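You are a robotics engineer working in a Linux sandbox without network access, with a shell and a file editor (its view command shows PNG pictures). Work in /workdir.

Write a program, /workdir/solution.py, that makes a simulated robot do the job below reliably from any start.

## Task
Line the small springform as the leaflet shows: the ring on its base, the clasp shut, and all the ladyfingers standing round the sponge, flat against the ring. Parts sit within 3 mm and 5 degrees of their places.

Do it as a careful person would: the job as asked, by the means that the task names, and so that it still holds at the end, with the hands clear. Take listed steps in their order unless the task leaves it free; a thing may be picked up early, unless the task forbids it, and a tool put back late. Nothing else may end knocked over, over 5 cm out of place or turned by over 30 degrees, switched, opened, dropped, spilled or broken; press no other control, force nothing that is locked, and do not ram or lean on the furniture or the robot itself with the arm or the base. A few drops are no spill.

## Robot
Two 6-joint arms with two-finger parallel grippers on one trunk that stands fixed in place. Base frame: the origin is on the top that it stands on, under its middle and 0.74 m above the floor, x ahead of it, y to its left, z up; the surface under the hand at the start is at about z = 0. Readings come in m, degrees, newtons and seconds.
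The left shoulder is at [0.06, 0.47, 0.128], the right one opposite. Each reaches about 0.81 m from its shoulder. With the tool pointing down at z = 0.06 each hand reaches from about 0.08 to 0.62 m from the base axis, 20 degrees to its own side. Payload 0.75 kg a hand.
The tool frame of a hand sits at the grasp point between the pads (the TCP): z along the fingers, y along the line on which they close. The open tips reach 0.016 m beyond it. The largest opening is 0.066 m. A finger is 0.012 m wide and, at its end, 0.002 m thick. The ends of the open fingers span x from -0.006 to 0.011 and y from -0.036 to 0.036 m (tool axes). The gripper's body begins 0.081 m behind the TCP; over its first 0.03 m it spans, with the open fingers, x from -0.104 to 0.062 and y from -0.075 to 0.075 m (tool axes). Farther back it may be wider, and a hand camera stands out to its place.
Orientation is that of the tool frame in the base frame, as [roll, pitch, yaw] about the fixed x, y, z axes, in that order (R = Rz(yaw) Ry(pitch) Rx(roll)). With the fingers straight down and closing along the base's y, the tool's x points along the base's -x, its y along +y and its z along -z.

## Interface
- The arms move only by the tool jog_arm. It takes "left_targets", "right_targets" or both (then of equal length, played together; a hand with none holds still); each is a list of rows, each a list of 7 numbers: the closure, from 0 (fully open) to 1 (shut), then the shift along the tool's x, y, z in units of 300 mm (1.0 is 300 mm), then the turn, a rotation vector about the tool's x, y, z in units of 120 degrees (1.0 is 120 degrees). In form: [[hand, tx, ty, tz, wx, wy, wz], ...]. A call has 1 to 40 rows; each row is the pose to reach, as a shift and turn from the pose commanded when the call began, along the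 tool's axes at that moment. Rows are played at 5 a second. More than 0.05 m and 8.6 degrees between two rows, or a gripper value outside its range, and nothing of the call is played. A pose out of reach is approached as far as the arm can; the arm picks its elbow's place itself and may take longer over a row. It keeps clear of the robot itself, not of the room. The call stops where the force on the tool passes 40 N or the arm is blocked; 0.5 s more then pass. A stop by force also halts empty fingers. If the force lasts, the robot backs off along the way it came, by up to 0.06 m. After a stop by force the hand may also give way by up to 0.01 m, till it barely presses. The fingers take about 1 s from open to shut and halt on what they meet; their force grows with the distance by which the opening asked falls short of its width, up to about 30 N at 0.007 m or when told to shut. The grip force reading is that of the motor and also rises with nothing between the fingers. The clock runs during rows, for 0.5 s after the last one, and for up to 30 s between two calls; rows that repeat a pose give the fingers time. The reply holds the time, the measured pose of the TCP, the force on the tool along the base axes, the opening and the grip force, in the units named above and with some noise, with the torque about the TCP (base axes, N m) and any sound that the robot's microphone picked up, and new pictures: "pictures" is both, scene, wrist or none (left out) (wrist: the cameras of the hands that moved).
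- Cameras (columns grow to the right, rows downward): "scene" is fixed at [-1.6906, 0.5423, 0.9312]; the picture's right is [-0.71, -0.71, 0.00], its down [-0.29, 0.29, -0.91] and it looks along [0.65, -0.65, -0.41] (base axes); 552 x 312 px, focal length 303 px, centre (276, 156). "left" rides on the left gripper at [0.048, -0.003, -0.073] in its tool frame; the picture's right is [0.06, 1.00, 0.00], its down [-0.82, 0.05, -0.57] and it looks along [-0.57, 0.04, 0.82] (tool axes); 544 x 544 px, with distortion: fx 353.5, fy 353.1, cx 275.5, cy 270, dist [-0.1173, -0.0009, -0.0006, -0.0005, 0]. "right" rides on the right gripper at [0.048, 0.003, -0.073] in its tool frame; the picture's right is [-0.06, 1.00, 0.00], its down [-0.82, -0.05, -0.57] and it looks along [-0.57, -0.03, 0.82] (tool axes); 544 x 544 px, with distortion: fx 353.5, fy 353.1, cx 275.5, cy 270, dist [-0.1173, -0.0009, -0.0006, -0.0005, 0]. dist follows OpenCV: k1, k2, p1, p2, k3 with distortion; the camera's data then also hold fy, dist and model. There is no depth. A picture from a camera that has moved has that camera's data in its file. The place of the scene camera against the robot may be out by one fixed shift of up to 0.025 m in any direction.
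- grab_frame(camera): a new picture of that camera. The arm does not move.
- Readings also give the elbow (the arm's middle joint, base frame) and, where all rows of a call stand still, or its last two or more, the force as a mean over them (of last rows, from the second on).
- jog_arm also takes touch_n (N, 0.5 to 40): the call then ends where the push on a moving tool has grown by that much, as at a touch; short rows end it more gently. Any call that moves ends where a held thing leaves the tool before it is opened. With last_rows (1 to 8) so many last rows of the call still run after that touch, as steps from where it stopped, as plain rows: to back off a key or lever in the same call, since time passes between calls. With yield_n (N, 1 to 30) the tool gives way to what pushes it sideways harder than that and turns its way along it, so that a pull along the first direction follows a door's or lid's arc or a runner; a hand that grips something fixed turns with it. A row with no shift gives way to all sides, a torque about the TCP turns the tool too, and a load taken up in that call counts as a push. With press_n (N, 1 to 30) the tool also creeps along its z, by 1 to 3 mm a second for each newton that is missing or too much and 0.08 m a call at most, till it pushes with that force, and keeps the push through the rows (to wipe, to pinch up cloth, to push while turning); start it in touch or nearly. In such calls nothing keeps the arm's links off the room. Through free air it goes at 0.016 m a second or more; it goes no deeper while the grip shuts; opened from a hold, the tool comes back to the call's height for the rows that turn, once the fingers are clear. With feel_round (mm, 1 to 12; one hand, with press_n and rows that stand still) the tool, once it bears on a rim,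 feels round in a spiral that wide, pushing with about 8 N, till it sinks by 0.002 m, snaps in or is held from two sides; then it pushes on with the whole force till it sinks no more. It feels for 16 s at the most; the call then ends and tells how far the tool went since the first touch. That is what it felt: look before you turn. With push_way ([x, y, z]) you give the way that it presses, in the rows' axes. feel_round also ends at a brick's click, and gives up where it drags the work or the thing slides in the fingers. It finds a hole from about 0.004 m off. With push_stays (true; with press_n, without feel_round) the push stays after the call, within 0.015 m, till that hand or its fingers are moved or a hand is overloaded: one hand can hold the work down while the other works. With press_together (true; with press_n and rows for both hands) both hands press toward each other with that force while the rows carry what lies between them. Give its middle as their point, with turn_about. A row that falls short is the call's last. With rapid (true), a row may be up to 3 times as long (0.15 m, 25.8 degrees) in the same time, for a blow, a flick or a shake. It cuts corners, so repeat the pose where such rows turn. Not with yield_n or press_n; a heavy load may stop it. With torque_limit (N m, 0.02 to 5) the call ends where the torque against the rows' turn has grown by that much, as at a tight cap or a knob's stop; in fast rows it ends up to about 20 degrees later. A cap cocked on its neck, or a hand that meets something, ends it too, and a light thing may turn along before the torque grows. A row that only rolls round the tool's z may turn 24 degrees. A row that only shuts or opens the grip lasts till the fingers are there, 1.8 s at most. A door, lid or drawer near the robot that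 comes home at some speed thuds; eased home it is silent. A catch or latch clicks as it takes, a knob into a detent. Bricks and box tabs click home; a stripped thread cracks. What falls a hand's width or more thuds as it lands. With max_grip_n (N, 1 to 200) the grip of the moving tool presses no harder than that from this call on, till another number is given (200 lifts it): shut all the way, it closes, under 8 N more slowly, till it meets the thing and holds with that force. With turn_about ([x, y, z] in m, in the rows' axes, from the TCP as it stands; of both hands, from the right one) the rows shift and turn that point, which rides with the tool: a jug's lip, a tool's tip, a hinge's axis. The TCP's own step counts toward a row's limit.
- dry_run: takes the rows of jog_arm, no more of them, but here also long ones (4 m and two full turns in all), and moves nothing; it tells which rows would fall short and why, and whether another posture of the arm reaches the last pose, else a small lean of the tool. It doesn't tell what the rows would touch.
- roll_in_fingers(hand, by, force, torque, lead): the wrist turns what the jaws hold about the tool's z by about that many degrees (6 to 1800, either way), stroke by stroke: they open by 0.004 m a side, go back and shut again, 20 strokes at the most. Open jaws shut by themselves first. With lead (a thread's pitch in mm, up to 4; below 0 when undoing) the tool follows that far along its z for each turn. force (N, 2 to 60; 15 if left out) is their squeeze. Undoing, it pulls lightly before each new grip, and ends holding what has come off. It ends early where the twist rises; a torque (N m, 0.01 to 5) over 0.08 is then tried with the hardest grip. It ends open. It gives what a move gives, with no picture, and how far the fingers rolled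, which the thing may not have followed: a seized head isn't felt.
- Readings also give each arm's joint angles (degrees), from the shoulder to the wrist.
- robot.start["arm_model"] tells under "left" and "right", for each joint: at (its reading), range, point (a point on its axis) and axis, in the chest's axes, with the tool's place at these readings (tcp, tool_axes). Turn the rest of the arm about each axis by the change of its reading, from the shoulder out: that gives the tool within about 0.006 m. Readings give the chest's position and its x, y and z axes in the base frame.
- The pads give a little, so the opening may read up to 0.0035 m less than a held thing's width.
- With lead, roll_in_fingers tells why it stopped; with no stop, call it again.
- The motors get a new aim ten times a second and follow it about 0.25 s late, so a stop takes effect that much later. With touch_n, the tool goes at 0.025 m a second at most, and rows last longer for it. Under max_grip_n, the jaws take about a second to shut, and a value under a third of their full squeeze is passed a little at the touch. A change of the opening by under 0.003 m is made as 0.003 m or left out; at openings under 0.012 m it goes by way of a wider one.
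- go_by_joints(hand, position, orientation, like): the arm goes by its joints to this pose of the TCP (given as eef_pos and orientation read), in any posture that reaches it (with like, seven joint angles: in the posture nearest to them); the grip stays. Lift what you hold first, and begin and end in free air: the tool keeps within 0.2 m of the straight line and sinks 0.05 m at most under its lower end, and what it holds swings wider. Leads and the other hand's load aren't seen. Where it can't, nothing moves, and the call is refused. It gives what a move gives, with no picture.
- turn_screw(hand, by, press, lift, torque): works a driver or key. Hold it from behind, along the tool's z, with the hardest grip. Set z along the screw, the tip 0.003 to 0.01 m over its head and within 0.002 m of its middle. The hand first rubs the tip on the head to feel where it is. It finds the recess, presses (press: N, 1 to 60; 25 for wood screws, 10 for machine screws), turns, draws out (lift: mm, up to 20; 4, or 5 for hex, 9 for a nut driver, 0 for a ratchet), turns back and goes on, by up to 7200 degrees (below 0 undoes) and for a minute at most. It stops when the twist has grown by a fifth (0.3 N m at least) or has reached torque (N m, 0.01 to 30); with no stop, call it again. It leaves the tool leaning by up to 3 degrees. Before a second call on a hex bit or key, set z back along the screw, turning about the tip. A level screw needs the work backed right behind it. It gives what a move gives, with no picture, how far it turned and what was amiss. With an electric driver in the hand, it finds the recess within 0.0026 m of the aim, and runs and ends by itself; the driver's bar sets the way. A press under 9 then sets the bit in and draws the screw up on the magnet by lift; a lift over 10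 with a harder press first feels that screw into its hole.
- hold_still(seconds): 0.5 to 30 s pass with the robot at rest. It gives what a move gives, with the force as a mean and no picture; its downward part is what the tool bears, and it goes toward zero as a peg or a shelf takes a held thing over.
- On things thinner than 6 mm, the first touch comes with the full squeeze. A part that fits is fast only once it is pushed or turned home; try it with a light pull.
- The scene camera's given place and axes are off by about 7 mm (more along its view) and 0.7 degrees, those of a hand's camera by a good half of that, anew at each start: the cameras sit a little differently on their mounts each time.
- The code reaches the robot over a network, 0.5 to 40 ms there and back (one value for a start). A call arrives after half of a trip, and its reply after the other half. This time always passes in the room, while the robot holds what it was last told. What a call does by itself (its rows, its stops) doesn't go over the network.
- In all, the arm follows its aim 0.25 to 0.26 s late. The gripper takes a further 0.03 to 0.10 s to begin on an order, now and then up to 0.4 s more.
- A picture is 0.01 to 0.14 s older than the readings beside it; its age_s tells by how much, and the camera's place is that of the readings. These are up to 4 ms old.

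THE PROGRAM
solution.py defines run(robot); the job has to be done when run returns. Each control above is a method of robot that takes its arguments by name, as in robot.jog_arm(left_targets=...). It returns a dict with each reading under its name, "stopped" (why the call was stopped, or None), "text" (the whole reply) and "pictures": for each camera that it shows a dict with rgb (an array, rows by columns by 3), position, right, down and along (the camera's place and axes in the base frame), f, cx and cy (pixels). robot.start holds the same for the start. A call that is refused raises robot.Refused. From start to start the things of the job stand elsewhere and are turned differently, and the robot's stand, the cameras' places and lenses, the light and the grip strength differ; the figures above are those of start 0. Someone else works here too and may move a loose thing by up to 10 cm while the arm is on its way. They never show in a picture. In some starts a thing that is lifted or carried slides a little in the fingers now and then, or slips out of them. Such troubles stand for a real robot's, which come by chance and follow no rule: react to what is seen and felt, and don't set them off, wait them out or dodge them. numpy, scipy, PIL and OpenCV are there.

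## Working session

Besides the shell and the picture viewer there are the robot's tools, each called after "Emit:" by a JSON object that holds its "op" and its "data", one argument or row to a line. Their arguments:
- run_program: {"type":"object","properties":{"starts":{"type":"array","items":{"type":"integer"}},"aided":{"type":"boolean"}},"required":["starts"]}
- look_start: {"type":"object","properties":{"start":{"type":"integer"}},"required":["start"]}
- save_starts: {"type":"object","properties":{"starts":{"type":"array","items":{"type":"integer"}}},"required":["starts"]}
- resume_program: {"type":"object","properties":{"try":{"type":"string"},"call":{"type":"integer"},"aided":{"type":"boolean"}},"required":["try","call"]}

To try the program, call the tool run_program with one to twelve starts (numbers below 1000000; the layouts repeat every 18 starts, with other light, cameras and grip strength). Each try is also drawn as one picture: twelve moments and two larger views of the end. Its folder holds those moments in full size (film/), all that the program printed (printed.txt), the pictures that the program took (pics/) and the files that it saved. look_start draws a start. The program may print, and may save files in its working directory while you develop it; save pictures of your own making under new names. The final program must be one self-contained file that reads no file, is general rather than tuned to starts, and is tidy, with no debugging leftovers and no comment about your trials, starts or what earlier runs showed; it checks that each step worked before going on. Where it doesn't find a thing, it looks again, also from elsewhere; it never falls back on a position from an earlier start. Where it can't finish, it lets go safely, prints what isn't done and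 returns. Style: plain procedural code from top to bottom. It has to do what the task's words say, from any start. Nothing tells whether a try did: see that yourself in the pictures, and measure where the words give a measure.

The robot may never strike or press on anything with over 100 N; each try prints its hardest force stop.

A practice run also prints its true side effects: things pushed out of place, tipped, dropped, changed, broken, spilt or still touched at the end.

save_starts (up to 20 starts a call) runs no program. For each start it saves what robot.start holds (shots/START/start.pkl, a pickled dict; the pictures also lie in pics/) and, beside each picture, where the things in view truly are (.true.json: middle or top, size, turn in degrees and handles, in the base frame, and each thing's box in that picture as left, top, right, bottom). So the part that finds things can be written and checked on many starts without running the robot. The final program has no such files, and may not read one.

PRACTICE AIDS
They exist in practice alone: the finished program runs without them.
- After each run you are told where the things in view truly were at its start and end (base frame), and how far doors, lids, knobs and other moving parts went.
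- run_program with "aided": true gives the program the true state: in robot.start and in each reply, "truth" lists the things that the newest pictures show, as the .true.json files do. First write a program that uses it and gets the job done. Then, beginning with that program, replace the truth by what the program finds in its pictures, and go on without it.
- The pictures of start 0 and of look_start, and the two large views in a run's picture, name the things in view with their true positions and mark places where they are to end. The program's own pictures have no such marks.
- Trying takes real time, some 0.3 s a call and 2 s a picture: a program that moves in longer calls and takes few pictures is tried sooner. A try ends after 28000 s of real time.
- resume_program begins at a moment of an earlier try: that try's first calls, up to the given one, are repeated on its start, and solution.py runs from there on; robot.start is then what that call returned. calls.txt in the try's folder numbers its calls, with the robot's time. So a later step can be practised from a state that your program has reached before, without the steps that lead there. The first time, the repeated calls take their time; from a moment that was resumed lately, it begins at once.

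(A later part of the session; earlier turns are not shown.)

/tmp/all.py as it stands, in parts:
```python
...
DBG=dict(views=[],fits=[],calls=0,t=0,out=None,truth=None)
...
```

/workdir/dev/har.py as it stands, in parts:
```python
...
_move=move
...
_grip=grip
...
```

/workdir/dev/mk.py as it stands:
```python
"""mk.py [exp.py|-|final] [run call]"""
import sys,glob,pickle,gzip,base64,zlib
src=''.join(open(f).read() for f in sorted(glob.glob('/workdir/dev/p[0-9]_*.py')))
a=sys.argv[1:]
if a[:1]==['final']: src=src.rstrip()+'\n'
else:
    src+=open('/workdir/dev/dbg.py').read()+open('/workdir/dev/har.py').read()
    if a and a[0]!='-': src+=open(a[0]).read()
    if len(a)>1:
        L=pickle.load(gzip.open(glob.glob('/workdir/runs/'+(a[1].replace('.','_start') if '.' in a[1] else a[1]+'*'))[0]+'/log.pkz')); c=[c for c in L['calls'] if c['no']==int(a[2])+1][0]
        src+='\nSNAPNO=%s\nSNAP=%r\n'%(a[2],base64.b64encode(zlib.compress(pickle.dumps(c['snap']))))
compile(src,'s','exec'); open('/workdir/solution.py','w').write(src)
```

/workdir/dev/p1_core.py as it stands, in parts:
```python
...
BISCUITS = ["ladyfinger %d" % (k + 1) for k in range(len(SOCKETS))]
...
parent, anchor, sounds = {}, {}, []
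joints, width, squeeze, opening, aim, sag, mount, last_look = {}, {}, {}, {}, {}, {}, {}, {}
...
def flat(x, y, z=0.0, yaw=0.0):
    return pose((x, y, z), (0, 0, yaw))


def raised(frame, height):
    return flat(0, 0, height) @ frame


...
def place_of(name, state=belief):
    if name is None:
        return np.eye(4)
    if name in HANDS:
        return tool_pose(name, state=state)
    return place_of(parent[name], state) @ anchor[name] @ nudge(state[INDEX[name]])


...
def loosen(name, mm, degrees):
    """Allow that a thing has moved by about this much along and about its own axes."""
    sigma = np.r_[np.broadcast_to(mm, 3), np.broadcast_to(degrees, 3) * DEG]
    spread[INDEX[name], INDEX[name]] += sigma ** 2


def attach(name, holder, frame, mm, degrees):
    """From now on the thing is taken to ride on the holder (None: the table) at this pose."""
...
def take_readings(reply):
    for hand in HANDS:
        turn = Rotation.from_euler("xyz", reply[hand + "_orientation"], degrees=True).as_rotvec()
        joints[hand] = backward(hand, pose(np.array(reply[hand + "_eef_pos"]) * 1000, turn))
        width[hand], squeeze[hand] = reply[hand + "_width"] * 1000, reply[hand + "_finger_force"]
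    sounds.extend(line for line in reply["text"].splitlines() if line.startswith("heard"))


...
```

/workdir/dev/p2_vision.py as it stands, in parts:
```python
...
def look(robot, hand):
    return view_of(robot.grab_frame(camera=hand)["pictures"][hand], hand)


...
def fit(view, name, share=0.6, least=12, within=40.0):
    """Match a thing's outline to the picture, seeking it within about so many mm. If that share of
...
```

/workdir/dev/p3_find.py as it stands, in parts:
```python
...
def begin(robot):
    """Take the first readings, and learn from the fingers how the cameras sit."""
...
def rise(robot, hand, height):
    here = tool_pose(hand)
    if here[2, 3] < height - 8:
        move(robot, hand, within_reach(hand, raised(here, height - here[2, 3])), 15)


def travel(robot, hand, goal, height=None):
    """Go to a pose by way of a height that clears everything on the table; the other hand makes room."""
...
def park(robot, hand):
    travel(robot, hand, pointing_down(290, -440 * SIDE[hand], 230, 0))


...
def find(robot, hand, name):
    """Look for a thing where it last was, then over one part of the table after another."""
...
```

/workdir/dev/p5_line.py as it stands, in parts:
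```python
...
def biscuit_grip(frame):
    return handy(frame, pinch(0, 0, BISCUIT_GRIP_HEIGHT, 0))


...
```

```bash
cd /workdir/runs; for d in 014* 015* 016* 017* 018* 019*; do echo == $d; grep -vE "fit |move |^ |Traceback" $d/say.txt | cut -c1-330 | head -22; sed -n '/^def experiment/,/^SNAPNO/p' $d/solution.py | grep -v "^SNAP" | cut -c1-260 | head -24; done
```

```text
== 014_start2
[c110 v-1 t148] !! None ['heard: crash']
[c118 v-1 t164] [(0, 2)] 3.2/32.6N(2.1s) 0.8/0.0N(2.4s) 0.0/8.1N(2.5s) 0.0/6.5N(2.5s) 0.0/0.0N(2.6s)
[c128 v-1 t184] [(0, 4)] 0.0/0.1N(2.3s) 0.0/19.4N(2.3s) 0.0/18.9N(2.8s) 0.0/6.4N(2.5s) 0.0/17.0N(2.5s)
[c143 v-1 t210] [(13, 4), (0, 4)] 0.0/0.0N(1.8s) 0.0/19.0N(1.7s) 0.0/0.1N(1.8s) 0.0/0.0N(1.7s) 0.0/0.1N(1.5s)
[c158 v-1 t236] [(13, 2), (0, 2)] 0.8/0.1N(1.7s) 0.0/26.3N(1.8s) 0.0/0.1N(1.7s) 0.0/19.5N(2.0s) 0.0/0.1N(1.7s)
[c168 v-1 t254] [(9, 4)] 8.0/0.1N(1.9s) 10.0/0.1N(2.1s) 10.0/0.1N(2.1s) 8.0/0.0N(2.1s) 8.0/0.1N(2.1s)
[c183 v-1 t277] [(13, 4), (9, 4)] 8.0/0.1N(1.3s) 7.8/0.1N(1.4s) 9.6/0.1N(1.3s) 9.2/0.0N(1.5s) 9.6/0.1N(1.3s)
[c198 v-1 t299] [(13, 200), (9.3, 200)] 9.6/0.0N(1.4s) 9.0/0.0N(1.3s) 10.0/0.0N(1.4s) 9.8/0.0N(1.3s) 9.6/0.1N(1.4s)
[c213 v-1 t322] [(13, 4), (9.4, 4)] 10.2/0.0N(1.3s) 8.4/0.0N(1.3s) 9.6/0.0N(1.3s) 10.6/0.0N(1.5s) 8.4/0.3N(1.3s)
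[c228 v-1 t346] [(12.5, 4), (8.5, 4)] 8.8/0.1N(1.3s) 9.6/0.0N(1.3s) 9.2/0.0N(1.5s) 9.2/0.1N(1.3s) 8.4/0.1N(1.5s)
def experiment(robot):
    def g(gap,f,rows=4):
        t=DBG['t']; _grip(robot,'right',gap,f,rows); r=DBG['last']; return '%.1f/%.1fN(%.1fs)'%(width['right'],r['right_finger_force'],DBG['t']-t)
    for plan in ([(0,2)],[(0,4)],[(13,4),(0,4)],[(13,2),(0,2)],[(9,4)],[(13,4),(9,4)],[(13,200),(9.3,200)],[(13,4),(9.4,4)],[(12.5,4),(8.5,4)]):
        out=[]
        for k in range(5):
            g(22+k*0.7,4)
            out.append([g(*p) for p in plan][-1])
        say(plan,*out)
    g(26,4)

== 015_start2
[c129 v-1 t181] !! None ['heard: crash']
[c136 v1 t188] RES [(14, 200), (9.5, 200)] 10.0/1 10.0/0 9.8/1 10.0/0 10.0/0 10.0/0 9.6/0 BROKE
[c150 v1 t216] RES [(9.5, 200)] 9.6/2 9.8/1 10.0/1 10.0/1 10.0/1 9.0/16 10.0/1
[c153 v1 t220] !! None ['heard: crash']
[c160 v3 t228] RES [(14, 200), (9, 200)] 8.4/0 BROKE
[c164 v3 t234] !! None ['heard: crash']
[c171 v5 t242] RES [(9, 200)] 9.6/2 8.4/0 BROKE
[c175 v5 t249] !! None ['heard: crash']
[c182 v7 t256] RES [(9, 4)] 9.6/3 8.6/32 BROKE
[c185 v7 t261] !! stopped in row 4 (right hand): the held thing left the tool; the commanded pose is now the measured one ['heard: crash', 'stopped in row 4 (right hand): the held thing left the tool; the commanded pose is now the measured one']
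<run_path>.Trouble: the right arm was stopped: stopped in row 4 (right hand): the held thing left the tool; the commanded pose is now the measured one

def experiment(robot):
    left=list(BISCUITS[1:])
    def g(gap,f,rows=4):
        t=DBG['t']; _grip(robot,'right',gap,f,rows); r=DBG['last']; return '%.1f/%.0f'%(width['right'],r['right_finger_force'])
    def nxt():
        name=left.pop(0); g(26,200); sounds.clear()
        travel(robot, "right", raised(biscuit_grip(place_of(name)), 45))
        for height in (22, 0):
            view = look(robot, "right"); fit(view, "rack"); fit(view, name)
            move(robot, "right", raised(biscuit_grip(place_of(name)), height), 8)
    for plan in ([(14,200),(9.5,200)],[(9.5,200)],[(14,200),(9,200)],[(9,200)],[(9,4)],[(14,4),(9,4)],[(9,8)],[(8.3,200)],[(8,6)],[(8,9)],[(0,9)],[(0,12)],[(0,6)],[(14,4),(0,4)]):
        out=[]
        for k in range(7):
            g(22+k*0.7,plan[0][1])
            out.append([g(*p) for p in plan][-1])
            if sounds:
                out.append('BROKE')
                if not left: say('RES',plan,*out); return
                nxt(); break
        say('RES',plan,*out)
    g(26,4)

== 016_start2
[c114 v-1 t156] !! None ['heard: crash']
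[c121 v1 t164] RES [(0, 12)] 9.0/12 9.0/10 2.8/14 BROKE
[c141 v1 t203] RES [(0, 10)] 9.0/12 8.8/20 8.8/20 8.8/20 9.0/14 8.8/16 8.8/21 8.8/20 8.8/16 8.8/17
[c161 v1 t243] RES [(0, 8)] 8.8/16 9.0/11 9.0/10 8.8/18 8.8/16 9.0/10 9.0/9 8.8/18 8.8/16 8.8/16
[c181 v1 t282] RES [(0, 7)] 9.4/5 8.8/18 9.2/8 9.0/18 9.6/5 8.8/17 9.2/11 8.8/19 8.8/15 9.6/5
[c183 v1 t286] !! None ['heard: crash']
[c190 v3 t294] RES [(0, 5)] 5.2/8 BROKE
[c198 v3 t308] !! stopped in row 4 (right hand): the held thing left the tool; the commanded pose is now the measured one ['heard: crash', 'stopped in row 4 (right hand): the held thing left the tool; the commanded pose is now the measured one']
[c205 v5 t316] RES [(0, 4)] 9.6/3 8.8/18 9.0/10 0.0/0 BROKE
[c220 v5 t340] !! None ['heard: crash']
[c227 v7 t347] RES [(14, 7), (0, 7)] 9.4/5 8.8/18 9.0/12 9.0/16 9.2/7 BROKE
[c257 v7 t399] RES [(14, 12), (0, 12)] 8.8/21 9.0/11 9.0/10 8.8/19 8.8/16 9.0/13 9.0/10 8.8/21 9.0/15 9.0/13
[c277 v7 t439] RES [(7, 12)] 10.0/0 8.8/19 8.8/19 8.8/19 8.8/15 9.0/10 9.0/8 8.8/17 8.8/17 8.8/20
[c285 v7 t454] !! None ['heard: crash']
[c292 v9 t461] RES [(7, 7)] 9.4/5 8.8/18 9.0/11 9.2/6 BROKE
[c296 v9 t468] !! None ['heard: crash']
[c303 v11 t477] RES [(0, 15)] 8.8/15 8.8/22 BROKE
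def experiment(robot):
    left=list(BISCUITS[1:])
    def g(gap,f,rows=4):
        t=DBG['t']
        try: _grip(robot,'right',gap,f,rows)
        except Trouble: pass
        r=DBG['last']; return '%.1f/%.0f'%(width['right'],r['right_finger_force'])
    def nxt():
        name=left.pop(0); g(26,200); sounds.clear()
        travel(robot, "right", raised(biscuit_grip(place_of(name)), 45))
        for height in (22, 0):
            view = look(robot, "right"); fit(view, "rack"); fit(view, name)
            move(robot, "right", raised(biscuit_grip(place_of(name)), height), 8)
    for plan in PLANS:
        out=[]
        for k in range(10):
            g(22+k*0.7,plan[0][1])
            out.append([g(*p) for p in plan][-1])
            if sounds:
                out.append('BROKE')
                if not left: say('RES',plan,*out); return
                nxt(); break
        say('RES',plan,*out)
    g(26,4)
== 017_start2
[c108 v-1 t0] {'stopped': None, 'text': 'every row is in reach', 'every row is in reach': '', 'pictures': {}}
[c109 v-1 t146] grip right (66, 200) {} w 66.0 f 0.1 F [0.6, 0.4, 3.1]
[c110 v-1 t151] !! None ['heard: crash']
KeyError: 'time'

def experiment(robot):
    def order(gap,f,dz=0.0005):
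        return robot.jog_arm(right_targets=[[1-gap/66,0,0,dz,0,0,0]],max_grip_n=f)
    try: say(robot.r.dry_run(right_targets=[[0.5,0,0,0,0,0,0]]))
    except Exception as e: say(e)
    sg=1
    for a,b,f,n in ((66,0,4,45),(66,0,10,30),(66,20,200,12),(66,30,4,30)):
        grip(robot,'right',a,200); t0=DBG['t']; sg=-sg
        r=order(b,f,0.002*sg); out=[]
        for k in range(n):
            out.append('%.2f:%.1f/%.0f'%(r['time']-t0,r['right_width']*1000,r['right_finger_force']))
            _time.sleep(0.03); r=robot.r.grab_frame(camera='scene')
        say('RES',(a,b,f),*out)

== 018_start2
[c109 v-1 t146] !! None ['heard: crash']
[c133 v-1 t168] RES 200 24.4>(18.0)18.4[0.9] 24.4>(17.3)17.6[0.9] 24.4>(16.6)16.4[0.9] 24.4>(15.9)15.6[0.9] 24.4>(15.2)15.6[0.9] 24.4>(14.5)14.4[0.9] 24.4>(13.8)13.6[1.2] 24.4>(13.1)13.6[0.9] 24.4>(12.4)12.4[0.9] 24.4>(11.7)11.6[1.0] 24.4>(11.0)11.6[0.9] 24.4>(10.3)10.4[0.9]
[c157 v-1 t195] RES 12 24.4>(18.0)18.4[0.9] 24.4>(17.3)16.8[0.9] 23.8>(16.6)16.4[0.9] 24.4>(15.9)15.6[1.1] 24.4>(15.2)15.6[1.1] 24.4>(14.5)14.6[1.1] 23.6>(13.8)13.6[1.1] 23.6>(13.1)12.4[2.1] 24.4>(12.4)12.2[1.1] 24.2>(11.7)11.2[1.3] 24.2>(11.0)12.4[2.0] 24.4>(10.3)12.4[2.0]
[c181 v-1 t220] RES 7 24.4>(18.0)18.4[1.0] 24.4>(17.3)18.4[0.9] 24.4>(16.6)15.8[1.1] 24.4>(15.9)17.6[1.2] 24.4>(15.2)15.6[0.9] 24.4>(14.5)14.4[1.1] 24.4>(13.8)15.6[1.3] 23.8>(13.1)14.8[1.1] 23.8>(12.4)11.8[1.8] 23.8>(11.7)10.8[1.9] 23.8>(11.0)10.8[1.3] 23.8>(10.3)10.8[1.3]
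[c205 v-1 t245] RES 3 23.8>(18.0)16.8[1.0] 23.8>(17.3)16.8[0.9] 23.8>(16.6)16.8[0.9] 23.8>(15.9)16.8[0.9] 23.8>(15.2)13.8[1.1] 23.8>(14.5)13.8[1.1] 23.8>(13.8)13.8[1.1] 23.8>(13.1)13.8[1.1] 23.8>(12.4)10.8[1.3] 23.8>(11.7)10.8[1.4] 23.8>(11.0)10.8[1.3] 23.8>(10.3)10.8[1.3]
[c237 v-1 t276] RES phase (20.00)19.8>12.8[1.0] (20.23)19.8>12.8[0.9] (20.46)20.8>13.8[0.9] (20.69)20.8>13.8[1.0] (20.92)20.8>13.8[0.9] (21.15)20.8>13.8[0.9] (21.38)21.8>11.8[1.1] (21.61)21.8>11.8[1.3] (21.84)21.8>11.8[1.1] (22.07)21.8>12.8[1.1] (22.30)21.8>11.8[1.1] (22.53)22.8>12.8[1.1] (22.76)22.8>12.8[1.2] (22.99)22.8>12.8[1
[c251 v-1 t288] RES small 200 (23.5)23.8[0.7] (23.0)23.8[0.7] (22.5)23.8[0.7] (22.0)20.8[1.2] (21.5)20.8[0.8] (21.0)20.8[0.7] (20.5)20.8[0.7] (20.0)20.8[0.7] (19.5)20.8[0.7] (19.0)17.8[1.3] (18.5)17.8[0.7] (18.0)17.8[0.7]
[c265 v-1 t299] RES small 200 (13.5)13.8[0.7] (13.0)13.8[0.8] (12.5)13.8[0.7] (12.0)10.8[1.2] (11.5)10.8[0.7] (11.0)10.8[0.7] (10.5)10.8[0.8] (10.0)10.8[0.7] (9.5)9.6[1.2] (9.0)9.6[0.7] (8.5)9.6[0.7] (8.0)9.6[0.7]
[c279 v-1 t312] RES small 3 (23.5)23.6[0.7] (23.0)23.6[0.7] (22.5)23.6[0.7] (22.0)22.6[1.3] (21.5)22.6[0.7] (21.0)21.6[1.2] (20.5)21.6[0.7] (20.0)20.6[1.2] (19.5)20.6[0.7] (19.0)19.6[1.3] (18.5)19.6[0.7] (18.0)18.4[1.2]
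[c293 v-1 t324] RES small 3 (13.5)13.6[0.8] (13.0)13.6[0.7] (12.5)13.6[0.7] (12.0)12.4[1.2] (11.5)12.4[0.7] (11.0)10.8[1.3] (10.5)10.8[0.7] (10.0)10.8[0.7] (9.5)8.6[1.2] (9.0)8.6[0.7] (8.5)8.6[0.8] (8.0)8.6[0.7]
[c309 v-1 t369] RES ramp 200 (13.0)13.6[4.5] (12.0)13.6[4.5] (11.0)11.6[4.9] (10.3)10.6[4.5] (10.0)10.4[5.2] (9.7)10.4[4.7] (9.4)9.4[4.9] (9.0)8.8[4.7]
[c325 v-1 t417] RES ramp 3 (13.0)12.0[4.5] (12.0)12.0[4.5] (11.0)12.0[4.5] (10.3)13.6[5.3] (10.0)8.8[5.7] (9.7)10.6[5.2] (9.4)8.6[5.2] (9.0)9.4[5.2]
def experiment(robot):
    rise(robot,'right',135)
    def g(gap,f,rows=1):
        t=DBG['t']; _grip(robot,'right',gap,f,rows); return width['right'],DBG['t']-t
    for L in (200,12,7,3):
        out=[]
        for k in range(12):
            a,_=g(24,200); b,t=g(18-0.7*k,L); out.append('%.1f>(%.1f)%.1f[%.1f]'%(a,18-0.7*k,b,t))
        say('RES',L,*out)
    out=[]
    for k in range(16):
        a,_=g(20+0.23*k,200); b,t=g(13,3); out.append('(%.2f)%.1f>%.1f[%.1f]'%(20+0.23*k,a,b,t))
    say('RES phase',*out)
    for L in (200,3):
      for top in (24,14):
        g(top+8,200); g(top,200); out=[]
        for k in range(1,13):
            b,t=g(top-0.5*k,L); out.append('(%.1f)%.1f[%.1f]'%(top-0.5*k,b,t))
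        say('RES small',L,*out)
    for L in (200,3):
        out=[]
        for end in (13,12,11,10.3,10,9.7,9.4,9):
            g(20,200); t=DBG['t']
            r=robot.jog_arm(right_targets=[[1-w/66,0,0,0,0,0,0] for w in np.linspace(20,end,21)[1:]],max_grip_n=L); out.append('(%.1f)%.1f[%.1f]'%(end,r['right_width']*1000,r['time']-t))
== 019_start2
[c145 v-1 t181] RES free 13.0>(10.2)10.0[1.2] 13.0>(10.1)10.0[1.2] 13.0>(9.9)10.0[1.2] 13.0>(9.8)10.0[1.3] 13.0>(9.7)10.0[0.7] 13.0>(9.5)10.0[1.3] 13.0>(9.4)10.0[0.7] 13.0>(9.3)10.0[1.3] 13.0>(9.2)10.0[1.2] 13.0>(9.0)10.0[1.2] 13.0>(8.9)10.0[0.9] 13.0>(8.8)10.0[0.9]
[c181 v-1 t219] RES free 15.0>(10.2)12.0[1.5] 15.0>(10.1)10.4[1.5] 15.4>(9.9)12.4[0.7] 15.2>(9.8)10.8[1.5] 14.8>(9.7)11.0[1.8] 15.2>(9.5)12.0[1.4] 15.2>(9.4)11.6[1.5] 14.4>(9.3)11.4[1.4] 15.4>(9.2)8.6[0.9] 14.6>(9.0)8.6[0.9] 14.6>(8.9)11.6[1.5] 14.6>(8.8)11.6[1.5]
[c217 v-1 t256] RES free 19.6>(10.2)10.6[0.9] 19.6>(10.1)10.8[1.0] 19.8>(9.9)11.6[1.1] 20.0>(9.8)11.6[1.2] 20.0>(9.7)11.2[1.7] 20.4>(9.5)11.2[1.8] 20.2>(9.4)11.2[1.1] 20.4>(9.3)13.2[1.2] 20.4>(9.2)11.2[2.0] 20.4>(9.0)14.8[1.2] 19.8>(8.9)11.0[1.1] 20.0>(8.8)14.2[1.2]
[c241 v-1 t282] RES walk (26.0)26.2[1.1] (18.3)18.6[1.1] (25.3)24.8[1.0] (17.0)16.0[1.1] (26.0)25.8[0.9] (18.3)19.8[0.9] (25.3)24.8[0.9] (17.0)15.8[1.7] (26.0)25.8[0.9] (18.3)19.8[1.1] (25.3)24.8[0.9] (17.0)18.4[1.1] (26.0)25.8[0.9] (18.3)20.4[0.9] (25.3)25.6[0.9] (17.0)16.4[1.6] (26.0)26.4[1.0] (18.3)18.0[0.9] (25.3)25.2[0.9] (
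[c289 v1 t336] RES 14 9.7 14.0>11.0/0 14.0>11.0/0 14.0>11.0/0 15.2>12.4/0 15.2>10.0/0 16.0>10.0/1 16.0>10.6/0 16.6>10.6/0 16.6>11.2/0 16.4>10.4/0 14.8>12.0/0 16.8>11.0/0 18.2>10.6/0 17.6>11.6/0
[c331 v1 t384] RES 20 9.7 19.6>10.6/0 20.6>10.0/0 20.0>14.0/0 21.2>12.4/0 21.2>12.4/0 21.6>10.2/0 22.2>10.2/0 22.2>14.0/0 22.8>12.0/1 22.6>10.6/0 22.6>10.6/0 20.6>11.6/0 20.6>11.0/0 24.2>10.0/0
[c373 v1 t433] RES 20 0 19.8>9.0/10 20.0>9.0/10 20.6>9.2/6 21.6>8.8/18 21.0>8.8/18 22.0>8.8/16 21.8>8.8/16 21.8>8.8/17 22.4>9.0/13 23.6>8.8/18 23.0>9.2/6 23.2>9.2/8 23.2>9.2/8 24.2>8.8/19
[c415 v1 t481] RES 14 0 14.0>9.0/10 14.0>9.0/9 14.0>9.0/10 15.2>8.8/19 15.2>8.8/19 16.0>8.8/16 16.0>8.8/17 16.0>9.0/15 16.0>8.8/17 16.8>9.0/11 17.2>9.0/10 17.2>9.2/9 17.2>9.0/10 18.0>8.8/19
[c457 v1 t528] RES 14 9.2 14.0>10.8/0 14.0>11.8/0 14.8>9.6/2 14.6>11.6/0 15.2>9.6/4 15.6>9.6/2 15.6>8.8/18 16.0>9.0/16 16.0>9.0/15 17.0>10.4/0 17.6>11.6/0 14.4>9.6/4 18.0>9.6/9 18.2>9.6/4
def experiment(robot):
    opening['right']=26
    left=list(BISCUITS)
    def g(gap,f,rows=1):
        t=DBG['t']
        try: _grip(robot,'right',gap,f,rows)
        except Trouble: pass
        return width['right'],DBG['last']['right_finger_force'],DBG['t']-t
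    def nxt():
        name=left.pop(0); g(26,200); sounds.clear()
        travel(robot, "right", raised(biscuit_grip(place_of(name)), 45))
        for height in (22, 0):
            view = look(robot, "right"); fit(view, "rack"); fit(view, name)
            move(robot, "right", raised(biscuit_grip(place_of(name)), height), 8)
    rise(robot,'right',135)
    for top in (13,15,20):
        out=[]
        for k in range(12):
            g(26,200); a=g(top,200)[0]; ask=10.2-0.13*k; b,f,t=g(ask,8); out.append('%.1f>(%.1f)%.1f[%.1f]'%(a,ask,b,t))
        say('RES free',*out)
    out=[]
    for k in range(24):
        ask=(26,18.3,25.3,17)[k%4]; b,f,t=g(ask,8); out.append('(%.1f)%.1f[%.1f]'%(ask,b,t))
    say('RES walk',*out)
```

```bash
cd /workdir/dev; cat > x9.py <<'E'

RECIPES={
 'A':lambda w:[(w-3.5,8)],
 'B':lambda w:[(w-3.2,200)],
 'C':lambda w:[(w-3.2,12)],
 'D':lambda w:[(w-3.2,20)],
 'E':lambda w:[(w-3.9,200)],
 'F':lambda w:[(w-3.9,15)],
}
def experiment(robot):
    begin(robot); find(robot,'right','rack')
    left=list(BISCUITS); rng=np.random.default_rng(1); out=open('grips.txt','w')
    def g(gap,f,rows=1):
        t=DBG['t']
        try: _grip(robot,'right',gap,f,rows)
        except Trouble: pass
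        return (round(gap,2),f,round(width['right'],2),squeeze['right'],round(DBG['t']-t,2))
    def goto(name):
        opening['right']=26; loosen('rack',(3,3,0),(0,0,2))
        travel(robot, "right", raised(biscuit_grip(place_of(name)), 45))
        for height in (22, 0):
            view = look(robot, "right"); fit(view, "rack",0.45); fit(view, name)
            opening['right']=26 if height else 20
            _move(robot, "right", raised(biscuit_grip(place_of(name)), height), 8)
    name=left.pop(0); fresh=True; keys=list(RECIPES); broke={k:0 for k in keys}
    for n in range(132):
        key=keys[n%len(keys)]
        if broke[key]>=3: continue
        if fresh or n%13==0: goto(name); fresh=False
        sounds.clear()
        res=[g(11.3,200)]
        for p in RECIPES[key](width['right']): res.append(g(*p))
        take_readings(robot.hold_still(seconds=0.6)); res.append((round(width['right'],2),squeeze['right']))
        bad=bool(sounds); g(19.5+rng.random(),200)
        out.write(repr((key,res,bad,bool(sounds)))+'\n'); out.flush()
        if sounds:
            broke[key]+=1; attach(name,None,flat(0,0,-200),1,1)
            if not left: break
            name=left.pop(0); fresh=True
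    rise(robot,'right',135); park(robot,'right'); look(robot,'right')
E
python3 mk.py x9.py
```

```text
(no output)
```

Emit:
{"op": "run_program", "data": {
  "starts": [8,9,13,14,2,15],
  "aided": true
}}

```text
start 8: the program ran to its end; ended at 649 s after 617 calls; force stops 0; side effects: ladyfinger broken; ladyfinger broken; ladyfinger broken; picture: runs/025_start8/film.png
truly, at the start (base frame, m): small pan base middle [0.317, 0.089, 0.015], turned -138.0 degrees; small pan ring middle [0.27, 0.395, 0.026], turned -74.0 degrees; ladyfinger middle [0.362, -0.295, 0.052], turned -172.0 degrees; ladyfinger middle [0.357, -0.259, 0.052], turned -172.0 degrees; ladyfinger middle [0.352, -0.224, 0.052], turned -172.0 degrees; ladyfinger middle [0.346, -0.188, 0.052], turned -172.0 degrees; ladyfinger middle [0.341, -0.153, 0.052], turned -172.0 degrees; ladyfinger middle [0.336, -0.117, 0.052], turned -172.0 degrees; ladyfinger middle [0.307, -0.303, 0.052], turned -172.0 degrees; ladyfinger middle [0.301, -0.268, 0.052], turned -172.0 degrees; ladyfinger middle [0.296, -0.232, 0.052], turned -172.0 degrees; ladyfinger middle [0.291, -0.196, 0.052], turned -172.0 degrees; ladyfinger middle [0.286, -0.161, 0.052], turned -172.0 degrees; ladyfinger middle [0.28, -0.125, 0.052], turned -172.0 degrees; striped tea towel middle [0.37, -0.43, 0.023], its own corners [[0.37, -0.462, 0.001], [0.48, -0.37, 0.009], [0.367, -0.375, 0.039], [0.214, -0.519, 0.001]], 21% lying open; springform leaflet middle [0.582, 0.024, 0.133], turned -84.0 degrees
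truly, at the end (base frame, m): small pan base middle [0.317, 0.089, 0.015], turned -138.0 degrees; small pan ring middle [0.27, 0.395, 0.026], turned -74.0 degrees; ladyfinger middle [0.362, -0.295, 0.052], turned -172.0 degrees; ladyfinger middle [0.357, -0.259, 0.052], turned -172.0 degrees; ladyfinger middle [0.352, -0.224, 0.052], turned -172.0 degrees; ladyfinger middle [0.346, -0.188, 0.052], turned -172.0 degrees; ladyfinger middle [0.341, -0.153, 0.052], turned -172.0 degrees; ladyfinger middle [0.336, -0.117, 0.052], turned -172.0 degrees; ladyfinger middle [0.307, -0.303, 0.052], turned -172.0 degrees; ladyfinger middle [0.301, -0.268, 0.052], turned -172.0 degrees; ladyfinger middle [0.295, -0.232, 0.052], turned -172.0 degrees; ladyfinger middle [-11.0, 22.3, -60.7], turned -171.0 degrees; ladyfinger middle [-11.0, 23.299, -60.7], turned -172.0 degrees; ladyfinger middle [-11.0, 24.3, -60.7], turned -171.0 degrees; striped tea towel middle [0.37, -0.43, 0.023], its own corners [[0.37, -0.462, 0.001], [0.48, -0.37, 0.009], [0.367, -0.375, 0.039], [0.214, -0.519, 0.001]], 21% lying open; biscuit rack middle [0.321, -0.21, 0.015], turned -82.0 degrees

start 9: the program ran to its end; ended at 628 s after 599 calls; force stops 0; side effects: none; picture: runs/025_start9/film.png
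truly, at the start (base frame, m): small pan base middle [0.328, 0.117, 0.015], turned -159.0 degrees; small pan ring middle [0.269, 0.321, 0.026], turned -42.0 degrees; ladyfinger middle [0.364, -0.302, 0.052], turned -168.0 degrees; ladyfinger middle [0.356, -0.267, 0.052], turned -168.0 degrees; ladyfinger middle [0.349, -0.232, 0.052], turned -168.0 degrees; ladyfinger middle [0.341, -0.197, 0.052], turned -168.0 degrees; ladyfinger middle [0.334, -0.161, 0.052], turned -168.0 degrees; ladyfinger middle [0.326, -0.126, 0.052], turned -168.0 degrees; ladyfinger middle [0.309, -0.314, 0.052], turned -168.0 degrees; ladyfinger middle [0.302, -0.279, 0.052], turned -168.0 degrees; ladyfinger middle [0.294, -0.243, 0.052], turned -168.0 degrees; ladyfinger middle [0.287, -0.208, 0.052], turned -168.0 degrees; ladyfinger middle [0.279, -0.173, 0.052], turned -168.0 degrees; ladyfinger middle [0.271, -0.138, 0.052], turned -168.0 degrees; springform leaflet middle [0.568, 0.085, 0.133], turned -88.0 degrees; small pan clasp middle [0.217, 0.242, 0.028], turned to 90.0 degrees (shut 0.0, open 90.0)
truly, at the end (base frame, m): small pan base middle [0.328, 0.117, 0.015], turned -159.0 degrees; small pan ring middle [0.269, 0.321, 0.026], turned -42.0 degrees; ladyfinger middle [0.364, -0.303, 0.052], turned -168.0 degrees; ladyfinger middle [0.356, -0.268, 0.052], turned -168.0 degrees; ladyfinger middle [0.349, -0.233, 0.052], turned -168.0 degrees; ladyfinger middle [0.341, -0.198, 0.052], turned -167.0 degrees; ladyfinger middle [0.333, -0.163, 0.052], turned -168.0 degrees; ladyfinger middle [0.325, -0.127, 0.052], turned -168.0 degrees; ladyfinger middle [0.31, -0.315, 0.052], turned -168.0 degrees; ladyfinger middle [0.302, -0.28, 0.052], turned -168.0 degrees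; ladyfinger middle [0.294, -0.245, 0.052], turned -167.0 degrees; ladyfinger middle [0.286, -0.21, 0.052], turned -167.0 degrees; ladyfinger middle [0.278, -0.175, 0.052], turned -168.0 degrees; ladyfinger middle [0.27, -0.141, 0.052], turned -167.0 degrees; striped tea towel middle [0.37, -0.43, 0.023], its own corners [[0.37, -0.462, 0.001], [0.48, -0.37, 0.009], [0.367, -0.375, 0.039], [0.214, -0.519, 0.001]], 21% lying open; small pan clasp middle [0.217, 0.242, 0.028], turned to 90.0 degrees (shut 0.0, open 90.0)
truly, parts that move: small pan clasp turns from 0 (shut) to 90 (open) degrees: 90 at the start, 90 to 90 on the way, 90 at the end

start 13: the program ran to its end; ended at 623 s after 599 calls; force stops 0; side effects: none; picture: runs/025_start13/film.png
truly, at the start (base frame, m): small pan base middle [0.287, 0.147, 0.015], turned -97.0 degrees; small pan ring middle [0.331, 0.391, 0.026], turned -114.0 degrees; ladyfinger middle [0.309, -0.295, 0.052], turned 174.0 degrees; ladyfinger middle [0.313, -0.259, 0.052], turned 174.0 degrees; ladyfinger middle [0.317, -0.223, 0.052], turned 174.0 degrees; ladyfinger middle [0.321, -0.187, 0.052], turned 174.0 degrees; ladyfinger middle [0.325, -0.152, 0.052], turned 174.0 degrees; ladyfinger middle [0.329, -0.116, 0.052], turned 174.0 degrees; ladyfinger middle [0.254, -0.289, 0.052], turned 174.0 degrees; ladyfinger middle [0.258, -0.253, 0.052], turned 174.0 degrees; ladyfinger middle [0.262, -0.217, 0.052], turned 174.0 degrees; ladyfinger middle [0.266, -0.181, 0.052], turned 174.0 degrees; ladyfinger middle [0.27, -0.145, 0.052], turned 174.0 degrees; ladyfinger middle [0.273, -0.11, 0.052], turned 174.0 degrees; springform leaflet middle [0.538, 0.035, 0.133], turned -106.0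 degrees; biscuit rack middle [0.291, -0.202, 0.015], turned -96.0 degrees
truly, at the end (base frame, m): small pan base middle [0.287, 0.147, 0.015], turned -97.0 degrees; small pan ring middle [0.331, 0.391, 0.026], turned -114.0 degrees; ladyfinger middle [0.31, -0.297, 0.052], turned 175.0 degrees; ladyfinger middle [0.313, -0.261, 0.052], turned 175.0 degrees; ladyfinger middle [0.317, -0.226, 0.052], turned 175.0 degrees; ladyfinger middle [0.32, -0.19, 0.052], turned 175.0 degrees; ladyfinger middle [0.324, -0.154, 0.052], turned 175.0 degrees; ladyfinger middle [0.327, -0.118, 0.052], turned 174.0 degrees; ladyfinger middle [0.254, -0.292, 0.052], turned 175.0 degrees; ladyfinger middle [0.257, -0.256, 0.052], turned 175.0 degrees; ladyfinger middle [0.261, -0.22, 0.052], turned 175.0 degrees; ladyfinger middle [0.264, -0.184, 0.052], turned 175.0 degrees; ladyfinger middle [0.268, -0.149, 0.052], turned 174.0 degrees; ladyfinger middle [0.271, -0.113, 0.052], turned 175.0 degrees; striped tea towel middle [0.37, -0.43, 0.023], its own corners [[0.37, -0.462, 0.001], [0.48, -0.37, 0.009], [0.367, -0.375, 0.039], [0.214, -0.519, 0.001]], 21% lying open; biscuit rack middle [0.29, -0.205, 0.015], turned -95.0 degrees

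start 14: the program ran to its end; ended at 18 s after 7 calls; force stops 0; side effects: none; picture: runs/025_start14/film.png
truly, at the start (base frame, m): small pan base middle [0.291, 0.027, 0.015], turned 145.0 degrees; small pan ring middle [0.223, 0.345, 0.026], turned -74.0 degrees; ladyfinger middle [0.437, -0.281, 0.052], turned -154.0 degrees; ladyfinger middle [0.421, -0.248, 0.052], turned -154.0 degrees; ladyfinger middle [0.406, -0.216, 0.052], turned -154.0 degrees; ladyfinger middle [0.39, -0.184, 0.052], turned -154.0 degrees; ladyfinger middle [0.374, -0.151, 0.052], turned -154.0 degrees; ladyfinger middle [0.358, -0.119, 0.052], turned -154.0 degrees; ladyfinger middle [0.387, -0.305, 0.052], turned -154.0 degrees; ladyfinger middle [0.371, -0.273, 0.052], turned -154.0 degrees; ladyfinger middle [0.355, -0.241, 0.052], turned -154.0 degrees; ladyfinger middle [0.339, -0.208, 0.052], turned -154.0 degrees; ladyfinger middle [0.324, -0.176, 0.052], turned -154.0 degrees; ladyfinger middle [0.308, -0.144, 0.052], turned -154.0 degrees; springform leaflet middle [0.597, 0.074, 0.133], turned -90.0 degrees; biscuit rack middle [0.373, -0.212, 0.015], turned -64.0 degrees
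truly, at the end (base frame, m): small pan base middle [0.291, 0.027, 0.015], turned 145.0 degrees; small pan ring middle [0.223, 0.345, 0.026], turned -74.0 degrees; ladyfinger middle [0.437, -0.281, 0.052], turned -154.0 degrees; ladyfinger middle [0.421, -0.248, 0.052], turned -154.0 degrees; ladyfinger middle [0.406, -0.216, 0.052], turned -154.0 degrees; ladyfinger middle [0.39, -0.184, 0.052], turned -154.0 degrees; ladyfinger middle [0.374, -0.151, 0.052], turned -154.0 degrees; ladyfinger middle [0.358, -0.119, 0.052], turned -154.0 degrees; ladyfinger middle [0.387, -0.305, 0.052], turned -154.0 degrees; ladyfinger middle [0.371, -0.273, 0.052], turned -154.0 degrees; ladyfinger middle [0.355, -0.241, 0.052], turned -154.0 degrees; ladyfinger middle [0.339, -0.208, 0.052], turned -154.0 degrees; ladyfinger middle [0.324, -0.176, 0.052], turned -154.0 degrees; ladyfinger middle [0.308, -0.144, 0.052], turned -154.0 degrees; striped tea towel middle [0.37, -0.43, 0.023], its own corners [[0.37, -0.462, 0.001], [0.48, -0.37, 0.009], [0.367, -0.375, 0.039], [0.214, -0.519, 0.001]], 21% lying open; small pan clasp middle [0.137, 0.306, 0.028], turned to 90.0 degrees (shut 0.0, open 90.0)
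truly, parts that move: small pan clasp turns from 0 (shut) to 90 (open) degrees: 90 at the start, 90 to 90 on the way, 90 at the end
Traceback (most recent call last):
  File "solution.py", line 1338, in run
    globals().get('experiment',_run)(spy)
    ~~~~~~~~~~~~~~~~~~~~~~~~~~~~~~~~^^^^^
  File "solution.py", line 1355, in experiment
    begin(robot); find(robot,'right','rack')
                  ~~~~^^^^^^^^^^^^^^^^^^^^^^
  File "solution.py", line 841, in find
    raise Trouble("the %s was not found" % name)
<run_path>.Trouble: the rack was not found

start 2: the program ran to its end; ended at 627 s after 605 calls; force stops 0; side effects: ladyfinger broken; picture: runs/025_start2/film.png
truly, at the start (base frame, m): small pan base middle [0.329, 0.025, 0.015], turned 135.0 degrees; small pan ring middle [0.371, 0.248, 0.026], turned -91.0 degrees; ladyfinger middle [0.407, -0.296, 0.052], turned -167.0 degrees; ladyfinger middle [0.399, -0.261, 0.052], turned -167.0 degrees; ladyfinger middle [0.391, -0.226, 0.052], turned -167.0 degrees; ladyfinger middle [0.383, -0.191, 0.052], turned -167.0 degrees; ladyfinger middle [0.375, -0.156, 0.052], turned -167.0 degrees; ladyfinger middle [0.368, -0.121, 0.052], turned -167.0 degrees; ladyfinger middle [0.352, -0.309, 0.052], turned -167.0 degrees; ladyfinger middle [0.344, -0.273, 0.052], turned -167.0 degrees; ladyfinger middle [0.336, -0.238, 0.052], turned -167.0 degrees; ladyfinger middle [0.329, -0.203, 0.052], turned -167.0 degrees; ladyfinger middle [0.321, -0.168, 0.052], turned -167.0 degrees; ladyfinger middle [0.313, -0.133, 0.052], turned -167.0 degrees; striped tea towel middle [0.37, -0.43, 0.023], its own corners [[0.37, -0.462, 0.001], [0.48, -0.37, 0.009], [0.367, -0.375, 0.039], [0.214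, -0.519, 0.001]], 21% lying open; springform leaflet middle [0.586, 0.119, 0.133], turned -86.0 degrees
truly, at the end (base frame, m): small pan base middle [0.329, 0.025, 0.015], turned 135.0 degrees; small pan ring middle [0.371, 0.248, 0.026], turned -91.0 degrees; ladyfinger middle [0.399, -0.262, 0.052], turned -167.0 degrees; ladyfinger middle [0.391, -0.227, 0.052], turned -167.0 degrees; ladyfinger middle [0.383, -0.191, 0.052], turned -167.0 degrees; ladyfinger middle [0.376, -0.156, 0.052], turned -167.0 degrees; ladyfinger middle [0.368, -0.121, 0.052], turned -167.0 degrees; ladyfinger middle [0.352, -0.309, 0.052], turned -167.0 degrees; ladyfinger middle [0.344, -0.274, 0.052], turned -167.0 degrees; ladyfinger middle [0.337, -0.239, 0.052], turned -167.0 degrees; ladyfinger middle [0.329, -0.204, 0.052], turned -167.0 degrees; ladyfinger middle [0.321, -0.169, 0.052], turned -168.0 degrees; ladyfinger middle [-11.0, 24.3, -60.7], turned -168.0 degrees; striped tea towel middle [0.37, -0.43, 0.023], its own corners [[0.37, -0.462, 0.001], [0.48, -0.37, 0.009], [0.367, -0.375, 0.039], [0.214, -0.519, 0.001]], 21% lying open; small pan clasp middle [0.278, 0.236, 0.028], turned to 90.0 degrees (shut 0.0, open 90.0); biscuit rack middle [0.36, -0.215, 0.015], turned -77.0 degrees
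truly, parts that move: small pan clasp turns from 0 (shut) to 90 (open) degrees: 90 at the start, 90 to 90 on the way, 90 at the end

start 15: the program ran to its end; ended at 634 s after 605 calls; force stops 0; side effects: ladyfinger broken; picture: runs/025_start15/film.png
truly, at the start (base frame, m): small pan base middle [0.318, 0.032, 0.015], turned -147.0 degrees; small pan ring middle [0.272, 0.42, 0.026], turned -170.0 degrees; ladyfinger middle [0.342, -0.31, 0.052], turned 174.0 degrees; ladyfinger middle [0.346, -0.274, 0.052], turned 174.0 degrees; ladyfinger middle [0.35, -0.239, 0.052], turned 174.0 degrees; ladyfinger middle [0.353, -0.203, 0.052], turned 174.0 degrees; ladyfinger middle [0.357, -0.167, 0.052], turned 174.0 degrees; ladyfinger middle [0.361, -0.131, 0.052], turned 174.0 degrees; ladyfinger middle [0.286, -0.304, 0.052], turned 174.0 degrees; ladyfinger middle [0.29, -0.268, 0.052], turned 174.0 degrees; ladyfinger middle [0.294, -0.233, 0.052], turned 174.0 degrees; ladyfinger middle [0.298, -0.197, 0.052], turned 174.0 degrees; ladyfinger middle [0.301, -0.161, 0.052], turned 174.0 degrees; ladyfinger middle [0.305, -0.125, 0.052], turned 174.0 degrees; striped tea towel middle [0.37, -0.43, 0.023], its own corners [[0.37, -0.462, 0.001], [0.48, -0.37, 0.009], [0.367, -0.375, 0.039], [0.214, -0.519, 0.001]], 21% lying open; biscuit rack middle [0.324, -0.218, 0.015], turned -96.0 degrees
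truly, at the end (base frame, m): small pan base middle [0.318, 0.032, 0.015], turned -147.0 degrees; small pan ring middle [0.272, 0.42, 0.026], turned -170.0 degrees; ladyfinger middle [0.342, -0.311, 0.052], turned 174.0 degrees; ladyfinger middle [0.346, -0.275, 0.052], turned 174.0 degrees; ladyfinger middle [0.349, -0.239, 0.052], turned 174.0 degrees; ladyfinger middle [0.353, -0.203, 0.052], turned 174.0 degrees; ladyfinger middle [0.357, -0.168, 0.052], turned 174.0 degrees; ladyfinger middle [0.361, -0.132, 0.052], turned 174.0 degrees; ladyfinger middle [0.286, -0.305, 0.052], turned 174.0 degrees; ladyfinger middle [0.29, -0.269, 0.052], turned 174.0 degrees; ladyfinger middle [0.294, -0.233, 0.052], turned 174.0 degrees; ladyfinger middle [0.297, -0.198, 0.052], turned 174.0 degrees; ladyfinger middle [0.3, -0.163, 0.052], turned 175.0 degrees; ladyfinger middle [-11.0, 24.301, -60.7], turned 174.0 degrees; striped tea towel middle [0.37, -0.43, 0.023], its own corners [[0.37, -0.462, 0.001], [0.48, -0.37, 0.009], [0.367, -0.375, 0.039], [0.214, -0.519, 0.001]], 21% lying open; biscuit rack middle [0.323, -0.218, 0.015], turned -96.0 degrees
```

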